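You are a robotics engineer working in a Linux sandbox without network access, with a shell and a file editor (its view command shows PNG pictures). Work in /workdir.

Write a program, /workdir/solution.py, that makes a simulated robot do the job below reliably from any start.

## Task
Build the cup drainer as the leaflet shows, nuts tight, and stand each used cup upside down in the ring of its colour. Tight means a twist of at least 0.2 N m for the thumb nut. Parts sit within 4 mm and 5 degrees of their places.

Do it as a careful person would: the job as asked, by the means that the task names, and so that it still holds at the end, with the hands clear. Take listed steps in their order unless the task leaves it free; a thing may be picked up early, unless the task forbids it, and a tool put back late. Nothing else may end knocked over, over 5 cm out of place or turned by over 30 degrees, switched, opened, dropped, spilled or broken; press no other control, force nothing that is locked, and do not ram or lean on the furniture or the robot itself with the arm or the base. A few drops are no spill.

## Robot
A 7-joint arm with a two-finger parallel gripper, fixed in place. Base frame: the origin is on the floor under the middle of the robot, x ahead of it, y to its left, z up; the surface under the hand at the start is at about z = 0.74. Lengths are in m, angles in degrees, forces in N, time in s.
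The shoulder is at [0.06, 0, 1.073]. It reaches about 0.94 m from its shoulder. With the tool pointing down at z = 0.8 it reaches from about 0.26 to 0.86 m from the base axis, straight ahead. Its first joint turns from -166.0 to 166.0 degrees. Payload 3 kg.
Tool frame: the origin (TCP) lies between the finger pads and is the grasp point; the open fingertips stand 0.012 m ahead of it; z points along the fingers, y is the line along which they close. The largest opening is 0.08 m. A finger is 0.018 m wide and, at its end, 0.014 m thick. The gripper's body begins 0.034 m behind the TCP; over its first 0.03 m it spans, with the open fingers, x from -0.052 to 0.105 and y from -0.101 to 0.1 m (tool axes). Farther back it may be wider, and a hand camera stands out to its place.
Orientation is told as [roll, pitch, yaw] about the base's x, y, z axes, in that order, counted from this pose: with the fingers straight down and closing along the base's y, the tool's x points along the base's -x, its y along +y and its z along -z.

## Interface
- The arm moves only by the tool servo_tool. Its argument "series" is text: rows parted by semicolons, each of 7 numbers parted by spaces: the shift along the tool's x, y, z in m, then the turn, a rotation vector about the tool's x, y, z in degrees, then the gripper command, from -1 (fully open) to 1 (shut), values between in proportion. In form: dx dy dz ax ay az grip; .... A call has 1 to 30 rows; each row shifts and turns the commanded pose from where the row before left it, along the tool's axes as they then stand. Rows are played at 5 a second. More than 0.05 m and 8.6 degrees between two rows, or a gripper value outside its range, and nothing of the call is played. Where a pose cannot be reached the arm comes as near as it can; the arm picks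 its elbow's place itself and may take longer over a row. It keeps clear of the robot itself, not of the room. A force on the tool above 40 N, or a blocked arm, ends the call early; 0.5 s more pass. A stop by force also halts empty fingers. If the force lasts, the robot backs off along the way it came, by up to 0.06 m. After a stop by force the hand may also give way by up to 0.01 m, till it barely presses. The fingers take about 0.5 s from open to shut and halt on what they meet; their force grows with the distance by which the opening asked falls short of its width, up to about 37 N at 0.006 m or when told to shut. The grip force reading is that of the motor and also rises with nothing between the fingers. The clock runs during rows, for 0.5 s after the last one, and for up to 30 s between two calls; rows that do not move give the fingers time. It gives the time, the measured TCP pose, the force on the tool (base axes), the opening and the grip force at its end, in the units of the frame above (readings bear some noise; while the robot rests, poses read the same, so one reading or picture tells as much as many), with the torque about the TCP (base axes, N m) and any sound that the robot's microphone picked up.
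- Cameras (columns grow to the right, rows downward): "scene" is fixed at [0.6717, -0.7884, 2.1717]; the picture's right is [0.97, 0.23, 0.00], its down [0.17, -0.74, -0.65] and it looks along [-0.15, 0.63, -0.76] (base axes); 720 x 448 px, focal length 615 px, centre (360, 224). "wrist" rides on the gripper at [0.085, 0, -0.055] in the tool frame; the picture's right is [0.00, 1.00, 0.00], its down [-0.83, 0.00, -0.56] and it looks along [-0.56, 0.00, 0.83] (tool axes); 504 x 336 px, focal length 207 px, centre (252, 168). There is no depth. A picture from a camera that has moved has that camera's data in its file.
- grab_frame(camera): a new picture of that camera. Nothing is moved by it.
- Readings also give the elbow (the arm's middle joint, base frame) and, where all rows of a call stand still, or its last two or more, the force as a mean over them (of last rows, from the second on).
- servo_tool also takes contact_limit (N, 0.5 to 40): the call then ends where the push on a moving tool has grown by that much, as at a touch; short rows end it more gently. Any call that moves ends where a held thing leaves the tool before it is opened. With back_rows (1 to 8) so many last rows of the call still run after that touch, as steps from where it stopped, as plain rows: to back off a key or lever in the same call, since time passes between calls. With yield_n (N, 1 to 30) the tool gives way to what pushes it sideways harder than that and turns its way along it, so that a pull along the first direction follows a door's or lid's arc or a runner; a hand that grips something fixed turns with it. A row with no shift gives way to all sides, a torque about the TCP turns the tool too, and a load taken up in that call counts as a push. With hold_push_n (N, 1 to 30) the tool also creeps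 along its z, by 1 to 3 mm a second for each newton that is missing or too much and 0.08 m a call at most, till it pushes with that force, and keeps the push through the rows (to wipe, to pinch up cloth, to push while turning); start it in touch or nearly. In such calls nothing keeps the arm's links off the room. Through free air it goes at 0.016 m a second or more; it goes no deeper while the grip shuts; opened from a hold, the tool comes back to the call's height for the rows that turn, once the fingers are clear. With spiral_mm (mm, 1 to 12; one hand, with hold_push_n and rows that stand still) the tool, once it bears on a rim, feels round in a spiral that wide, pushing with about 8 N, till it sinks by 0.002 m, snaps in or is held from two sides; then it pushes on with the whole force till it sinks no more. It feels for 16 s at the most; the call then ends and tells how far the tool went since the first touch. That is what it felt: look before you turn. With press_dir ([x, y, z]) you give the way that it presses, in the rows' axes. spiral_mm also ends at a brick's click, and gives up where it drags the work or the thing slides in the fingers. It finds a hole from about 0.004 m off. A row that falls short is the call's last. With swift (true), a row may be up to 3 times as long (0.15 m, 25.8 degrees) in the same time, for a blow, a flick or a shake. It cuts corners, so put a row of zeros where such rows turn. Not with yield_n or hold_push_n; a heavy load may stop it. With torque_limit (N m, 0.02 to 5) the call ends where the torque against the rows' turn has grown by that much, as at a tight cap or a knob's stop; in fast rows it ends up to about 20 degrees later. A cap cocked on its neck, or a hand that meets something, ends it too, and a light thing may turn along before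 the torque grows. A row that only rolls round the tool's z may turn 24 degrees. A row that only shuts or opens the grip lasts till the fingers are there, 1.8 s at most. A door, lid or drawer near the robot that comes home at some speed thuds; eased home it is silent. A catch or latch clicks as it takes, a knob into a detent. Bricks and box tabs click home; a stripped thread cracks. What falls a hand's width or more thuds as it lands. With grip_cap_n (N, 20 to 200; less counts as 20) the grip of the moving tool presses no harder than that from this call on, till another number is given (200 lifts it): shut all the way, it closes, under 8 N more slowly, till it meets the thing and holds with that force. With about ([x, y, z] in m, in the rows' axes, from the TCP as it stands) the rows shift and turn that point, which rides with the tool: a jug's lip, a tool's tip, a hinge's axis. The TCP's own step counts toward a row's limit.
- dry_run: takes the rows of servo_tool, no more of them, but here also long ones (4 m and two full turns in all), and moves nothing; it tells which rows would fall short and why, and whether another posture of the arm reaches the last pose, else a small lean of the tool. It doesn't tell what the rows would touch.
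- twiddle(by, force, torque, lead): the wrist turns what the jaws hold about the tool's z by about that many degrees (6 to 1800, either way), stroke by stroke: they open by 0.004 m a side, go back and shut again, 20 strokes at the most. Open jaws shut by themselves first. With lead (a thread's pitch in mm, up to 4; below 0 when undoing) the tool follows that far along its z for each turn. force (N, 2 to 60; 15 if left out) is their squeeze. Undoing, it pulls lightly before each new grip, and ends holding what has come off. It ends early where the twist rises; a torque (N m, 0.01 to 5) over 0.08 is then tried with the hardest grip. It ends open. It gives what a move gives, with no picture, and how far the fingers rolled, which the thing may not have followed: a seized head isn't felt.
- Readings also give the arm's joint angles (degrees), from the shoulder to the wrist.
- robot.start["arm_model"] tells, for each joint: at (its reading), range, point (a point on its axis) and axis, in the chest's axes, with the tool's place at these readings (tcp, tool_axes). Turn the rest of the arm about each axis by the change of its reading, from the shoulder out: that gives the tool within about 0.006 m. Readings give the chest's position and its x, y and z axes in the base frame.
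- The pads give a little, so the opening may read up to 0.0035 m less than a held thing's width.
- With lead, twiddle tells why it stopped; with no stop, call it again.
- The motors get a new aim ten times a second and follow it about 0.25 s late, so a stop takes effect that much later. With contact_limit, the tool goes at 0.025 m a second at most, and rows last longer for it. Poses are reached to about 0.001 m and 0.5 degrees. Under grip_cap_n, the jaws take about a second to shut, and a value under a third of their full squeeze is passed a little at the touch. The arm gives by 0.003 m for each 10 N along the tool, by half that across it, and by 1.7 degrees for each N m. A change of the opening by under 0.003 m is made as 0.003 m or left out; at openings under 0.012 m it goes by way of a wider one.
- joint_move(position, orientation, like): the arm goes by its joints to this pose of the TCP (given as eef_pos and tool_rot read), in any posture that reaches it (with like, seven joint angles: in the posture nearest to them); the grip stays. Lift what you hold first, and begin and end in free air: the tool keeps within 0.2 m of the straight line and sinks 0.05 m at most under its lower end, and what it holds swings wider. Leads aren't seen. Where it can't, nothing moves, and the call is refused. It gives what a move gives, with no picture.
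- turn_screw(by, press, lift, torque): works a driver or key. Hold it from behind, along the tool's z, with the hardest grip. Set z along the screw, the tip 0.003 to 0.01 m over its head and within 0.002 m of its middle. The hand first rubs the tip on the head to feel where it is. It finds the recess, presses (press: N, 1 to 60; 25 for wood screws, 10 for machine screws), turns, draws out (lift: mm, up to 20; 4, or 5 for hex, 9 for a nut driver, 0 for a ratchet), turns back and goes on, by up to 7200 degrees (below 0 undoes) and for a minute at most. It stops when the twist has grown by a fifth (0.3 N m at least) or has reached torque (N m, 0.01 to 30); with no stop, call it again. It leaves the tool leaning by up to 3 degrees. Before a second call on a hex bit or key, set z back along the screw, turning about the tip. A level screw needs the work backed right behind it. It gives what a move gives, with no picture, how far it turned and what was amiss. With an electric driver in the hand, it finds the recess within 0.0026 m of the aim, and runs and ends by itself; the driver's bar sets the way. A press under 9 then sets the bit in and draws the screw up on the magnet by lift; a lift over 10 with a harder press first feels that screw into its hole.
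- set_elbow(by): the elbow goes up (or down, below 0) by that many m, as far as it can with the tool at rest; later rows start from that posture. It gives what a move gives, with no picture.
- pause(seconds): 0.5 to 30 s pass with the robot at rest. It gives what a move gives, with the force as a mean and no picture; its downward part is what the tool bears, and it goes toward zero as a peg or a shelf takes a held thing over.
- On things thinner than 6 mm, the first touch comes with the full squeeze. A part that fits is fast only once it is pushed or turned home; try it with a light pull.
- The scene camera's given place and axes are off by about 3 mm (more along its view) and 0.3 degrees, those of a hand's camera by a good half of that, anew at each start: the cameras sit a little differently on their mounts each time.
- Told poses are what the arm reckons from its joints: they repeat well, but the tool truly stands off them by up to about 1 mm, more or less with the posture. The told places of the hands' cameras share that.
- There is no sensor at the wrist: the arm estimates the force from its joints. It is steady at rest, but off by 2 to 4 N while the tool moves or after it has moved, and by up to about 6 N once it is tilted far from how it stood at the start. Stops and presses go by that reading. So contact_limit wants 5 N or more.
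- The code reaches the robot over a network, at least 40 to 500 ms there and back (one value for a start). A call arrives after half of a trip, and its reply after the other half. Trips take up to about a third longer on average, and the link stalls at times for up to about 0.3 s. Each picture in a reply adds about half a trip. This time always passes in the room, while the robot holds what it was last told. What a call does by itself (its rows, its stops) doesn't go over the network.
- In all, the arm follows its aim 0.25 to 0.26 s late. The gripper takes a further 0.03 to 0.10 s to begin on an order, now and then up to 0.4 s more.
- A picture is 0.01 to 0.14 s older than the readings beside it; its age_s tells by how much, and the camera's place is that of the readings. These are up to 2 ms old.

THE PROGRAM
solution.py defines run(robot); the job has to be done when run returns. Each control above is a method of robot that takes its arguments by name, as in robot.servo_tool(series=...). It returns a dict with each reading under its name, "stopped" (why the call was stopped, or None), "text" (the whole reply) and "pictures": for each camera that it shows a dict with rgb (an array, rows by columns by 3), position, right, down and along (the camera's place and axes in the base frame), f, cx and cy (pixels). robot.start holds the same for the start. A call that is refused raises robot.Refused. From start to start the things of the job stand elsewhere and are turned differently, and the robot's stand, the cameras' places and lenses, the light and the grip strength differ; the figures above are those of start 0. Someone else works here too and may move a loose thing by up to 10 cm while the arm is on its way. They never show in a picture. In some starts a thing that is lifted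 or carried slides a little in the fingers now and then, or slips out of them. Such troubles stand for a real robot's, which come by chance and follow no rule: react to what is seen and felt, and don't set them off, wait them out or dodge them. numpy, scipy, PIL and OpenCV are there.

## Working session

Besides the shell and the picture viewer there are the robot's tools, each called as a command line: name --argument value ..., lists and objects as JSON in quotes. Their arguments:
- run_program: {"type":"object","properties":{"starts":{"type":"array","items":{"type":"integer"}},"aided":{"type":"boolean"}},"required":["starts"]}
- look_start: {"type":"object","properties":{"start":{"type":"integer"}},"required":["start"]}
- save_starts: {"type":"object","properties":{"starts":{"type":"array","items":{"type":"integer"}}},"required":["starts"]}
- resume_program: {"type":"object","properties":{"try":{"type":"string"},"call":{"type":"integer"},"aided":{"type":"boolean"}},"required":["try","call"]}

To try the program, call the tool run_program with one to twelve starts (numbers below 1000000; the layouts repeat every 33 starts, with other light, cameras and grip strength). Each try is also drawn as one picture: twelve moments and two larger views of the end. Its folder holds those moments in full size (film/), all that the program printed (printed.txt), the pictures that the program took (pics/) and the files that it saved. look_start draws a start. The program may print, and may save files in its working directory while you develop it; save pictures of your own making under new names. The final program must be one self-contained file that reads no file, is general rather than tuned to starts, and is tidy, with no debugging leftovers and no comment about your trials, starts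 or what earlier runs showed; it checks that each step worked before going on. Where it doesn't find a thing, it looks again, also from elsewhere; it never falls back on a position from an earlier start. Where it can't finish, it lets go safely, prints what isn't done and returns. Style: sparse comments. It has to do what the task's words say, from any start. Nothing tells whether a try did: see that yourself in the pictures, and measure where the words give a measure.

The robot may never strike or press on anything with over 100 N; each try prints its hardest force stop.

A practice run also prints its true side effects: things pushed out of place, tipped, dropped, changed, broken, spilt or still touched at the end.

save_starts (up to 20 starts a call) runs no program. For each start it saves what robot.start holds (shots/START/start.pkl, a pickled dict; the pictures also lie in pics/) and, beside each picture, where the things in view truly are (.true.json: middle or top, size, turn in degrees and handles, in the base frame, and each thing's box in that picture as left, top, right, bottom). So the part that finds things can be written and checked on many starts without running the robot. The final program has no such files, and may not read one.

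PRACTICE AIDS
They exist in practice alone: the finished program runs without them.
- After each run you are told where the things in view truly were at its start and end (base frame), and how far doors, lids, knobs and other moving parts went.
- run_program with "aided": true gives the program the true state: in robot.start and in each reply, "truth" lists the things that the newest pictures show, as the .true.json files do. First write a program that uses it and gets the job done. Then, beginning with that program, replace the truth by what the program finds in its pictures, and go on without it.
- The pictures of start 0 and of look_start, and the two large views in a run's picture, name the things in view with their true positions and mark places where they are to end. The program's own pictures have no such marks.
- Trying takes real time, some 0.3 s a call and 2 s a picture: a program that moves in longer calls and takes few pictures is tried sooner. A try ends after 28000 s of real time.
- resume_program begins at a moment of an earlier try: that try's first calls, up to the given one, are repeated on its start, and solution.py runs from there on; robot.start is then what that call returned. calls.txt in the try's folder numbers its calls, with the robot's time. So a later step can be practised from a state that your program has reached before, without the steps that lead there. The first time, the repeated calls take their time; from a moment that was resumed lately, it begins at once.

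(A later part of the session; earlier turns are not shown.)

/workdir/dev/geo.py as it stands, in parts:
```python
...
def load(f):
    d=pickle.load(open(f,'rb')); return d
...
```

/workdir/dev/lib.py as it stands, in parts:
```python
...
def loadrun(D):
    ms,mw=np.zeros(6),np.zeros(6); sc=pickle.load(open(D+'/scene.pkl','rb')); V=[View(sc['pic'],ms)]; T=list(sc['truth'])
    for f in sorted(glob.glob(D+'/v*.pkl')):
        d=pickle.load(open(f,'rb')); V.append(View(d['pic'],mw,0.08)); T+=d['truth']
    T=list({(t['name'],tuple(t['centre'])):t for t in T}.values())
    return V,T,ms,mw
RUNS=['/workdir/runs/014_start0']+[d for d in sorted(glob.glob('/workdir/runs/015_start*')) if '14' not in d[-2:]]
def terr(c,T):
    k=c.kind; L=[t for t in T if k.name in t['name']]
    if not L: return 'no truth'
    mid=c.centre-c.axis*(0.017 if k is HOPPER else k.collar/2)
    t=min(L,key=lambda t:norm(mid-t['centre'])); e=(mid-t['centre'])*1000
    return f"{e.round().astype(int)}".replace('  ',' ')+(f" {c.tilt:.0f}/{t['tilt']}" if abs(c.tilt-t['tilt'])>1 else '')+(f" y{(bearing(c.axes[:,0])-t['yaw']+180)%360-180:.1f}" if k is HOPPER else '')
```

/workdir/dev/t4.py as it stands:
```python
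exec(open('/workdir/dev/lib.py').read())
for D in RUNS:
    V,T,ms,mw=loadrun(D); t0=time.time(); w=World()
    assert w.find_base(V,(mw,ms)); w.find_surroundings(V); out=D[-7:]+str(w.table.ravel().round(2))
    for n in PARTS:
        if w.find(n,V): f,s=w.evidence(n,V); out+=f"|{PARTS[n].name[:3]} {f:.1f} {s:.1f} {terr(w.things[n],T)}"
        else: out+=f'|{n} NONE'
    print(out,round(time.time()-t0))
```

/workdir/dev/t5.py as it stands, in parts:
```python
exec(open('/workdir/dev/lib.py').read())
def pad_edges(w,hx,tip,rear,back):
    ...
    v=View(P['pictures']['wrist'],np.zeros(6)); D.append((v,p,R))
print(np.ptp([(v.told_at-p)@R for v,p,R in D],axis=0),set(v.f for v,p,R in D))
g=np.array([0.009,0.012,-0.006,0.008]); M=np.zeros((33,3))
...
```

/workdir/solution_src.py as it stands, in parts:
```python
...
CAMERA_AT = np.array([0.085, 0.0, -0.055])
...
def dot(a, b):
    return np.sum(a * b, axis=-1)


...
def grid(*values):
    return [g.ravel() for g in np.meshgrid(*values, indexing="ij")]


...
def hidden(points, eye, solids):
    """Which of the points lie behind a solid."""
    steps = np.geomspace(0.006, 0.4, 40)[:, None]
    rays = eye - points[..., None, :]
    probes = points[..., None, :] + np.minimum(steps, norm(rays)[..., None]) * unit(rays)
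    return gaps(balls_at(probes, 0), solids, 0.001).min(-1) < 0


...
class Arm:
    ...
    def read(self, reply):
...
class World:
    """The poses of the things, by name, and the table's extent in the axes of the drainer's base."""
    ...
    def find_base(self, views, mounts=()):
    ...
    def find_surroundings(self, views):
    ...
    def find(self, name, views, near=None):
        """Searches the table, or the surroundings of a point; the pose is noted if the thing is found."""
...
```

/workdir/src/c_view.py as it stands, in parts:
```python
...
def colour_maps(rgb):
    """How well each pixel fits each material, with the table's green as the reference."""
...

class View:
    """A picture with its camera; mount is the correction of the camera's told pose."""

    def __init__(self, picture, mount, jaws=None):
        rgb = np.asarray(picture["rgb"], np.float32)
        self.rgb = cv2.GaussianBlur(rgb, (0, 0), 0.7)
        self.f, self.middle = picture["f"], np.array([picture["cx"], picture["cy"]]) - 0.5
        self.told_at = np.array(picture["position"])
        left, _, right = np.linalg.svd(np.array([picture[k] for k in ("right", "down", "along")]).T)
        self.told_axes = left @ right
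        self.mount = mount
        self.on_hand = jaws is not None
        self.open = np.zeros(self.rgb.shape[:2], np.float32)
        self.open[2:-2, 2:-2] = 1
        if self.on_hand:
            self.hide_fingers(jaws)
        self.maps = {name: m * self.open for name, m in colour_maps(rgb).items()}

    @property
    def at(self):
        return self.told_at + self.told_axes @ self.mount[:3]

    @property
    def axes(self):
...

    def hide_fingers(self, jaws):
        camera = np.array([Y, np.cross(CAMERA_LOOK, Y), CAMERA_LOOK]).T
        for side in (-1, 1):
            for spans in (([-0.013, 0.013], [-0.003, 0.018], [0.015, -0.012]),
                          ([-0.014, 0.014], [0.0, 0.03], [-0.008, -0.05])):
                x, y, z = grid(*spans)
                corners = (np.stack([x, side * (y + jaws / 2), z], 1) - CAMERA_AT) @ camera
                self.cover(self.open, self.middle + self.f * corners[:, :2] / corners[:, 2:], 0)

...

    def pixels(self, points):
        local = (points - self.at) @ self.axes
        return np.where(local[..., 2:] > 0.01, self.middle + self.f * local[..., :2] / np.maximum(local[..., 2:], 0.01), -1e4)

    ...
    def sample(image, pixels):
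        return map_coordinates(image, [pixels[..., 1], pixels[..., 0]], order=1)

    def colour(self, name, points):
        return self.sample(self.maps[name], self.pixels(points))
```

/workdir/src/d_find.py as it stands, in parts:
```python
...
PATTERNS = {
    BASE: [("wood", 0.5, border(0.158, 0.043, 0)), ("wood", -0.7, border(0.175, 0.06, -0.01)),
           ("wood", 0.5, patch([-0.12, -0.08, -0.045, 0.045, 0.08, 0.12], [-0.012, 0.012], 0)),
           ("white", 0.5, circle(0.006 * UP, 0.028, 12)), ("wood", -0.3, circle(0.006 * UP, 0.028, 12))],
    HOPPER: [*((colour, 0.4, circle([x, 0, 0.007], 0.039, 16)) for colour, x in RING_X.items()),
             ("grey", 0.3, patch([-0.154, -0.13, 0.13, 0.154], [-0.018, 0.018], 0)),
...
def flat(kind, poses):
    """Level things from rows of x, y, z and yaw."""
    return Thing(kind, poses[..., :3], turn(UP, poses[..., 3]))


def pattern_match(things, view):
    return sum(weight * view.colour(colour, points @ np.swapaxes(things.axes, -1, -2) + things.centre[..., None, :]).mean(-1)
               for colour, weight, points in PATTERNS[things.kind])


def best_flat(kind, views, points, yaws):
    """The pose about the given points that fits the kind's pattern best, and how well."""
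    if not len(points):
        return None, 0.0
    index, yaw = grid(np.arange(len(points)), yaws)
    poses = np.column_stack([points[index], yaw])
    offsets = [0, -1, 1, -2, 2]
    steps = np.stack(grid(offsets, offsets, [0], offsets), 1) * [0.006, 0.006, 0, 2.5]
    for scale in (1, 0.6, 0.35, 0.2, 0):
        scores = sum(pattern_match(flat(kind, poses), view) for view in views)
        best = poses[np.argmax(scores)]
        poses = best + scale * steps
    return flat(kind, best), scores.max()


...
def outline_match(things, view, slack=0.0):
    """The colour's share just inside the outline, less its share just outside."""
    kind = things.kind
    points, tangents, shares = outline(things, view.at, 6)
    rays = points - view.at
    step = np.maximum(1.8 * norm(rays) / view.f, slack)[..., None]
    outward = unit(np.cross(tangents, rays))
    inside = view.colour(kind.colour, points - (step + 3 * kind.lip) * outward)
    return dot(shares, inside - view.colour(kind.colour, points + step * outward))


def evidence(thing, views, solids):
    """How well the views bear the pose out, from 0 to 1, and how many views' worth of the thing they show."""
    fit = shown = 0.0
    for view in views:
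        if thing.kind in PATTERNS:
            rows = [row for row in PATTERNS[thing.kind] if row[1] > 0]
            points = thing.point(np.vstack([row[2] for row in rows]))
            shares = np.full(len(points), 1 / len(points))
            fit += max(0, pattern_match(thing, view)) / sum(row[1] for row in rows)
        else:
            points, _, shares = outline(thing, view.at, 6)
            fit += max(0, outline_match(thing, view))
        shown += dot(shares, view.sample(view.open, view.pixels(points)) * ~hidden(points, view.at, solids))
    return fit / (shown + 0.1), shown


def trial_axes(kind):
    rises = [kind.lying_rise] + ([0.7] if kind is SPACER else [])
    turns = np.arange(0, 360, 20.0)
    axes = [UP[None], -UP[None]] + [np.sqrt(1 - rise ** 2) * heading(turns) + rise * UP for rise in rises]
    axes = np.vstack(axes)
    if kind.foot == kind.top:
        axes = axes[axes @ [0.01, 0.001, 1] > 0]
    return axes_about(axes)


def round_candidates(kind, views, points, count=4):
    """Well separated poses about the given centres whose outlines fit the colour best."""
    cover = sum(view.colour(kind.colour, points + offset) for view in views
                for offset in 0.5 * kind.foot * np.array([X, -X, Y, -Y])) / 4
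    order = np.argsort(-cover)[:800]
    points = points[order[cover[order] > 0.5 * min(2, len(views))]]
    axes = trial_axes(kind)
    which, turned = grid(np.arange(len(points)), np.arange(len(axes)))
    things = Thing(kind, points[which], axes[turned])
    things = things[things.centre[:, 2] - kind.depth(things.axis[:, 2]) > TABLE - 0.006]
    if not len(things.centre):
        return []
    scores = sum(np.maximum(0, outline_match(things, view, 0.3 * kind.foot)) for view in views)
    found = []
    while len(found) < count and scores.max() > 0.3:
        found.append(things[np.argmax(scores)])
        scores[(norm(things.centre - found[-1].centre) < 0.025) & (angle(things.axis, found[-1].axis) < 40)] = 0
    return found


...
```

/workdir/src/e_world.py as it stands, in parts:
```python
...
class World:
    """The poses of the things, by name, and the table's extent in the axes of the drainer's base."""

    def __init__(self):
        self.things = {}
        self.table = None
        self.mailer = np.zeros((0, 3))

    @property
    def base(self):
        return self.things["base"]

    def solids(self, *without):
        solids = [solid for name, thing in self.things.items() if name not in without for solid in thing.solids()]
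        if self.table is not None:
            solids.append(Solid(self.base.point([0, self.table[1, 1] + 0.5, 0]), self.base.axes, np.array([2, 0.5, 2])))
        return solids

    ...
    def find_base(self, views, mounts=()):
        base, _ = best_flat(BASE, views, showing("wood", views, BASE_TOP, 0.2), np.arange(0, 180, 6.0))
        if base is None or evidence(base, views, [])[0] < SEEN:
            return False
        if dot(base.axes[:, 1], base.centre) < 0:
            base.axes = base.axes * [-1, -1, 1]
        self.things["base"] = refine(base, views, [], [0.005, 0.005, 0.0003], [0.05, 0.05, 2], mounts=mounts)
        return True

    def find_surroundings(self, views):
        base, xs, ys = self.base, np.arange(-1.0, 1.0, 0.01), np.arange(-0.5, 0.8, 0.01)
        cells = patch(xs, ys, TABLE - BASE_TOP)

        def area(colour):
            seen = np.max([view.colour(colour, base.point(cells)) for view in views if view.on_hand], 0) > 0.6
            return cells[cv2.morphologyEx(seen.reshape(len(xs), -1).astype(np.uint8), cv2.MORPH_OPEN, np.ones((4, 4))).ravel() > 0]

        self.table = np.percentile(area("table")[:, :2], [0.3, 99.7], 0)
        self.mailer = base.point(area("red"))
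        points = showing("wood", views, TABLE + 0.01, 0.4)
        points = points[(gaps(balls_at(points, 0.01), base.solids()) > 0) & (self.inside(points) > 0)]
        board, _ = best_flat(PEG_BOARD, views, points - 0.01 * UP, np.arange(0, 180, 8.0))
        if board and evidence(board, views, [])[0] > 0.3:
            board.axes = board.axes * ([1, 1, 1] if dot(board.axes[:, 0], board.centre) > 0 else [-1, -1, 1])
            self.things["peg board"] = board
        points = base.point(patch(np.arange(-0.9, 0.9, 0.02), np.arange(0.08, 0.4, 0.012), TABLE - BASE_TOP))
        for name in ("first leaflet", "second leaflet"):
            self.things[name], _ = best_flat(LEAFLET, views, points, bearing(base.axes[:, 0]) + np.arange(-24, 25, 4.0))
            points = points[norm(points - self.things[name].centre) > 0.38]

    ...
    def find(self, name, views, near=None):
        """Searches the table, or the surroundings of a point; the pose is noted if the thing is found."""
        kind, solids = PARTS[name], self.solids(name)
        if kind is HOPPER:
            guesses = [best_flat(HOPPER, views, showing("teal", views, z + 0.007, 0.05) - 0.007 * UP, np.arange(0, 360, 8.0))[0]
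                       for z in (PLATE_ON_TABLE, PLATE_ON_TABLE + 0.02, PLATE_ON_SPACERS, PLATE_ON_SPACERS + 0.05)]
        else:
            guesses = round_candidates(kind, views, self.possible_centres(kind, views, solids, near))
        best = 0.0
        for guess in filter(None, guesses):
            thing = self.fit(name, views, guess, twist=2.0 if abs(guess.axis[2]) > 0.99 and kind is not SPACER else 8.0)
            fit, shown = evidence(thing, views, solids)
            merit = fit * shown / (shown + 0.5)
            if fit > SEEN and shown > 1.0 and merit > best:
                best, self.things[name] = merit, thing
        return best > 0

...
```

```bash
cd /workdir; sed -i 's/v=View(P\[.pictures.\]\[.wrist.\],np.zeros(6)); /v=View(P["pictures"]["wrist"],np.zeros(6)); v.told_at=p+R@CAMERA_AT; /' dev/t5.py; sed -i 's/np.ptp(\[(v.told_at-p)@R for v,p,R in D\],axis=0),//' dev/t5.py; python dev/t5.py | grep -v '^ *\[\[\? *-\?0\.[0-9 ] .*  *-\?0.*  *-\?0.*  *-\?0.*  *-\?0' | tr '\n' ' '; python - <<'E'
exec(open('/workdir/dev/lib.py').read())
print()
for D in RUNS:
    V,T,ms,mw=loadrun(D); w=World()
    for v,f in zip(V[1:],sorted(glob.glob(D+'/v*.pkl'))):
        d=pickle.load(open(f,'rb')); v.told_at=d['p']+d['R']@CAMERA_AT
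    w.find_base(V,(mw,ms)); w.find_surroundings(V); w.find('hopper',V); w.find('teal cup',V); print(D[-2:],(mw*1e3).round(1),terr(w.things['hopper'],T),terr(w.things['teal cup'],T))
E
```

```text
{207.0} 9 [ 9.5077  9.286  -4.5615  8.7592] 0.16566189788876085 [1.1802 0.9899 1.782 ] 0.9517351782958766 6 [ 9.5692  9.2207 -4.5599  8.7935] 0.1590895235997329 [1.2054 1.0027 1.8266] 0.993399541225583 4 [ 9.5667  9.2167 -4.5613  8.7951] 0.15794556995217862 [1.206  1.0021 1.8296] 0.9924118389667124 2 [ 9.5674  9.2107 -4.561   8.7949] 0.15300812848794934 [1.2061 1.0008 1.8298] 0.9907498509740966 1.5 [ 9.5673  9.2108 -4.5608  8.795 ] 0.14902661434210818 [1.2064 1.0005 1.8287] 0.9897263480815927 [[ 1.   0.2  2.5]  [ 0.8 -0.8 -1.2]  [ 2.4 -0.1  0.7]  [ 0.   0.4  3.3]  [-1.3  0.7  2.9]  [ 0.9  0.6 -2.7]  [-0.8  0.3  0.3]  [-0.2 -2.6  0.8]  [ 0.9 -0.9  0.1]  [ 0.3 -1.2 -0.6]  [ 0.6  0.8 -0.3]  [-0.8 -1.1  3.2]] [0.22 0.23 0.16 0.21 0.29 0.24 0.26 0.2  0.17 0.17 0.19 0.17 0.19 0.19 0.23 0.19 0.21 0.19 0.33 0.2  0.35 0.17 0.18 0.16 0.3  0.26 0.16 0.21 0.17 0.16 0.21 0.24 0.29] 
t0 [ 1.1 -0.5  1.6 -3.5 -0.7  2. ] [0 0 0] y0.3 [-1 0 1]
15 [ 1.4 -1.  -2.5 -1.3 -2.   1.2] [0 0 0] y-0.2 [0 0 1]
16 [ 2.1 -0.4 -0.6 -0.6  2.8 -1.4] [0 1 0] y0.1 [0 1 1]
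18 [ 0.3 -0.5  3.3 -3.8 -1.  -1.6] [ 315 -345  20] y71.8 [0 0 1]
22 [-1.2  0.8  2.  -0.9 -1.7 -1. ] [446  6 19] y-126.9 [ 0 -1 1]
25 [ 0.6 -0.3 -2.3 -2.9  2.3 -2.6] [0 0 0] y-0.3 [-1 0 1]
26 [-1.5  0.7 -1.  -2.5  2.8 -0.4] [-1 0 0] y-0.4 [0 1 2]
27 [ 0.4 -3.2  1.4 -1.1 -3.2  1.6] [0 0 0] y0.0 [0 0 1]
28 [ 1.3 -1.2 -0.1 -2.4 -2.1  1.7] [-1 -1 0] y-0.4 [0 0 0]
30 [ 0.3 -1.2 -1.7  1.1 -1.5  2.4] [ 0 -1 0] y-0.1 [ 0 -1 1]
31 [ 0.3  0.2 -0.9 -4.4  1.7 -0.3] [-1 1 0] y-0.2 [-1 0 1]
t4 [-0.7 -1.2  1.7 -3.1 -1.3  3.8] [-1 -1 1] y-0.0 [ 0 -2 1]
```

```bash
cd /workdir; python - <<'E'
def sub(f,a,b):
    s=open(f).read(); assert s.count(a)==1,(f,a,s.count(a)); open(f,'w').write(s.replace(a,b))
def between(f,a,b,new):
    s=open(f).read(); i=s.index(a); j=s.index(b,i); open(f,'w').write(s[:i]+new+s[j:])
f='src/d_find.py'
between(f,'def pattern_match(','def best_flat(','''def pattern_match(things, view):
    """The pattern's points, each one's share, and what each adds to the fit."""
    rows = PATTERNS[things.kind]
    total = sum(max(weight, 0) for _, weight, _ in rows)
    points = [local @ np.swapaxes(things.axes, -1, -2) + things.centre[..., None, :] for _, _, local in rows]
    weights = np.concatenate([np.full(len(local), weight / len(local) / total) for _, weight, local in rows])
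    colours = np.concatenate([view.colour(row[0], at) for row, at in zip(rows, points)], -1)
    return np.concatenate(points, -2), np.maximum(weights, 0), weights * colours


''')
sub(f,'scores = sum(pattern_match(flat(kind, poses), view) for view in views)','scores = sum(pattern_match(flat(kind, poses), view)[2].sum(-1) for view in views)')
sub(f,'''fits the kind's pattern best, and how well."""
    if not len(points):
        return None, 0.0''','''fits the kind's pattern best."""
    if not len(points):
        return None''')
sub(f,'return flat(kind, best), scores.max()','return flat(kind, best)')
sub(f,'''"""The colour's share just inside the outline, less its share just outside."""''','''"""The outline's points, each one's share, and what each adds by the colour just inside and not outside."""''')
sub(f,'return dot(shares, inside - view.colour(kind.colour, points + step * outward))','return points, shares, shares * (inside - view.colour(kind.colour, points + step * outward))')
between(f,'    fit = shown = 0.0','def trial_axes','''    fit = shown = 0.0
    for view in views:
        points, shares, fits = (pattern_match if thing.kind in PATTERNS else outline_match)(thing, view)
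        visible = view.sample(view.open, view.pixels(points)) * ~hidden(points, view.at, solids)
        fit, shown = fit + max(0, dot(fits, visible)), shown + dot(shares, visible)
    return fit / (shown + 0.05), shown


''')
sub(f,'scores = sum(np.maximum(0, outline_match(things, view, 0.3 * kind.foot)) for view in views)','''scores = sum(np.maximum(0, outline_match(things, view, 0.3 * kind.foot)[2].sum(-1)) for view in views)
    scores *= np.where(things.tilt < 1, 1.2, 1.0)''')
f='src/e_world.py'
s=open(f).read()
s=s.replace('base, _ = best_flat','base = best_flat').replace('board, _ = best_flat','board = best_flat').replace('self.things[name], _ = best_flat','self.things[name] = best_flat').replace('np.arange(0, 360, 8.0))[0]','np.arange(0, 360, 8.0))')
s=s.replace('merit = fit * shown / (shown + 0.5)','merit = (fit - 0.3) * shown * (1.1 if thing.tilt < 1 else 1.0)')
open(f,'w').write(s)
f='src/c_view.py'
between(f,'class View:','    @property\n    def at(','''class View:
    """A picture with its camera; mount is the correction of the camera's told pose."""

    def __init__(self, picture, mount):
        rgb = np.asarray(picture["rgb"], np.float32)
        self.rgb = cv2.GaussianBlur(rgb, (0, 0), 0.7)
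        self.f, self.middle = picture["f"], np.array([picture["cx"], picture["cy"]]) - 0.5
        self.told_at = np.array(picture["position"])
        left, _, right = np.linalg.svd(np.array([picture[k] for k in ("right", "down", "along")]).T)
        self.told_axes = left @ right
        self.mount = mount
        self.open = np.zeros(self.rgb.shape[:2], np.float32)
        self.open[2:-2, 2:-2] = 1
        self.maps = colour_maps(rgb)

''')
between(f,'    def hide_fingers(','    def pixels(','')
s=open(f).read()
s=s.replace('''        return self.sample(self.maps[name], self.pixels(points))
''','''        return self.sample(self.maps[name], self.pixels(points))


class HandView(View):
    """The hand camera's picture, placed by the tool's pose and with the fingers left out."""

    def __init__(self, picture, mount, p, R, width):
        super().__init__(picture, mount)
        self.told_at = p + R @ CAMERA_AT
        for side in (-1, 1):
            for spans in (([-0.011, 0.011], [-0.001, 0.016], [0.012, -0.008]), ([-0.013, 0.013], [0.004, 0.03], [-0.006, -0.05])):
                x, y, z = grid(*spans)
                corners = self.pixels(p + np.stack([x, side * (y + width / 2), z], 1) @ R.T)
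                cv2.fillConvexPoly(self.open, cv2.convexHull(np.rint(corners).astype(np.int32)), 0)
        self.maps = {name: m * self.open for name, m in self.maps.items()}
''')
open(f,'w').write(s)
sub('src/e_world.py','if view.on_hand]','if isinstance(view, HandView)]')
sub('dev/lib.py',"V.append(View(d['pic'],mw,0.08))","V.append(HandView(d['pic'],mw,d['p'],d['R'],0.08))")
E
python dev/t4.py | sed 's/\[-0.3[^]]*\]//'
```

```text
_start0|hop 0.8 5.1 [0 0 0] y0.3|ora 0.8 5.9 [0 1 1]|tea 0.8 4.2 [-1 0 1]|gre 0.9 3.5 [0 0 1]|bea 0.6 3.8 [174 339  0] 87/0|spa 0.8 6.0 [0 0 1]|spa 0.5 5.4 [ 0 0 42]|nut 0.8 5.0 [0 0 0]|nut 0.9 5.0 [-1 0 2] 15
start15|hop 0.9 5.4 [0 0 0] y-0.2|ora 0.8 4.0 [0 0 1]|tea 0.7 6.0 [0 0 1]|gre 0.8 2.4 [-2 0 1]|beaker NONE|spa 0.8 5.1 [-1 0 1]|spa 0.7 5.0 [-1 -1 1]|nut 0.9 5.7 [0 0 0]|nut 0.9 5.7 [0 0 2] 15
start16|hop 0.9 4.5 [0 1 0] y0.1|ora 0.9 6.0 [0 0 1]|tea 0.7 4.5 [0 1 1]|gre 0.9 1.8 [0 0 3]|beaker NONE|spa 0.8 4.3 [-1 0 1]|spa 0.8 3.9 [-1 0 1]|nut 0.8 3.3 [0 0 0]|nut 0.6 4.3 [ 0 2 -6] 0/19 13
start18|hop 0.8 4.6 [0 0 0] y-0.5|ora 0.6 4.1 [-1 0 1]|tea 0.7 5.9 [0 0 1]|gre 0.7 2.6 [ 0 -1 1]|bea 0.5 3.4 [ 432 -160  -3] 90/0|spa 0.7 5.6 [-1 0 1]|spa 0.8 4.7 [-1 0 0]|nut 0.8 4.6 [0 0 0]|nut 0.6 4.6 [2 5 7] 13
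start22|hop 0.9 4.6 [ 0 -1 0] y-0.0|ora 0.6 4.6 [ 1 -1 1]|tea 0.7 6.0 [ 0 -1 1]|gre 0.9 3.2 [0 0 1]|beaker NONE|spa 0.8 6.0 [1 0 1]|spa 0.4 5.9 [-74  8 -5] 44/0|nut 0.9 3.9 [ 1 -1 1]|nut 0.8 4.0 [ 0 -1 3] 12
start25|hop 0.8 5.5 [0 0 0] y-0.3|ora 0.6 4.0 [0 0 1]|tea 0.7 5.5 [-1 0 1]|gre 0.8 3.4 [0 0 0]|beaker NONE|spa 0.8 5.0 [-1 0 0]|spa 0.8 5.0 [-1 0 1]|nut 0.8 4.8 [-1 -1 -1]|nut 0.8 4.9 [-2 0 1] 13
start26|hop 0.9 4.8 [-1 0 0] y-0.4|ora 0.6 4.0 [0 1 1]|tea 0.8 3.5 [0 0 2]|gre 0.8 2.1 [-1 -1 2]|beaker NONE|spa 0.8 6.0 [-1 1 0]|spa 0.9 5.3 [ 0 1 -1]|nut 0.9 6.0 [0 1 1]|nut 0.7 5.0 [0 0 0] 13
start27|hop 0.8 4.8 [0 0 0] y0.0|ora 0.7 3.8 [-1 0 1]|tea 0.7 5.2 [0 0 1]|gre 0.8 2.4 [0 0 1]|bea 0.4 5.2 [204 259  7] 80/0|spa 0.6 5.8 [0 0 1]|spa 0.5 5.0 [ 139 -138  -7] 48/0|nut 0.8 6.0 [-1 1 0]|nut 0.8 6.0 [-1 0 1] 13
start28|hop 0.8 5.9 [-1 -1 0] y-0.4|ora 0.8 3.9 [-1 -1 1]|tea 0.7 5.9 [0 0 0]|gre 0.8 2.5 [ 0 -1 2]|bea 0.5 5.0 [152 346  7] 77/0|spa 0.8 5.3 [0 0 0]|spa 0.7 5.0 [-1 -1 0]|nut 0.8 4.2 [ 0 0 -1] 0/13|nut 0.8 4.1 [-1 0 1] 0/13 13
start30|hop 0.9 5.4 [ 0 -1 0] y-0.1|ora 0.7 4.4 [ 1 -1 1]|tea 0.7 6.0 [ 0 -1 1]|gre 0.8 2.1 [2 0 2]|bea 1.0 5.8 [ 1 -1 1]|spa 0.9 6.0 [ 0 -1 1]|spa 0.9 5.0 [ 0 -1 1]|nut 0.8 4.7 [ 1 -1 1]|nut 0.8 4.6 [ 0 -1 2] 14
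start31|hop 0.8 5.5 [-1 1 0] y-0.2|ora 0.7 4.0 [-1 0 1]|tea 0.8 5.0 [-1 0 1]|gre 0.8 2.0 [-2 1 1]|bea 0.8 5.0 [-1 1 2]|spa 0.7 6.0 [-1 1 1]|spa 0.6 5.1 [-1 1 1]|nut 0.8 6.0 [-1 1 0]|nut 0.8 6.0 [-1 1 2] 13
_start4|hop 0.9 4.6 [-1 -1 1] y-0.0|ora 0.8 6.0 [-1 -2 1]|tea 0.7 4.4 [ 0 -2 1]|gre 0.8 2.9 [ 0 -2 1]|beaker NONE|spa 0.8 4.1 [-1 -1 1]|spa 0.7 5.0 [-1 -1 0] 92/90|nut 0.9 6.0 [-1 -2 0]|nut 0.8 5.8 [-1 -2 0] 14
```

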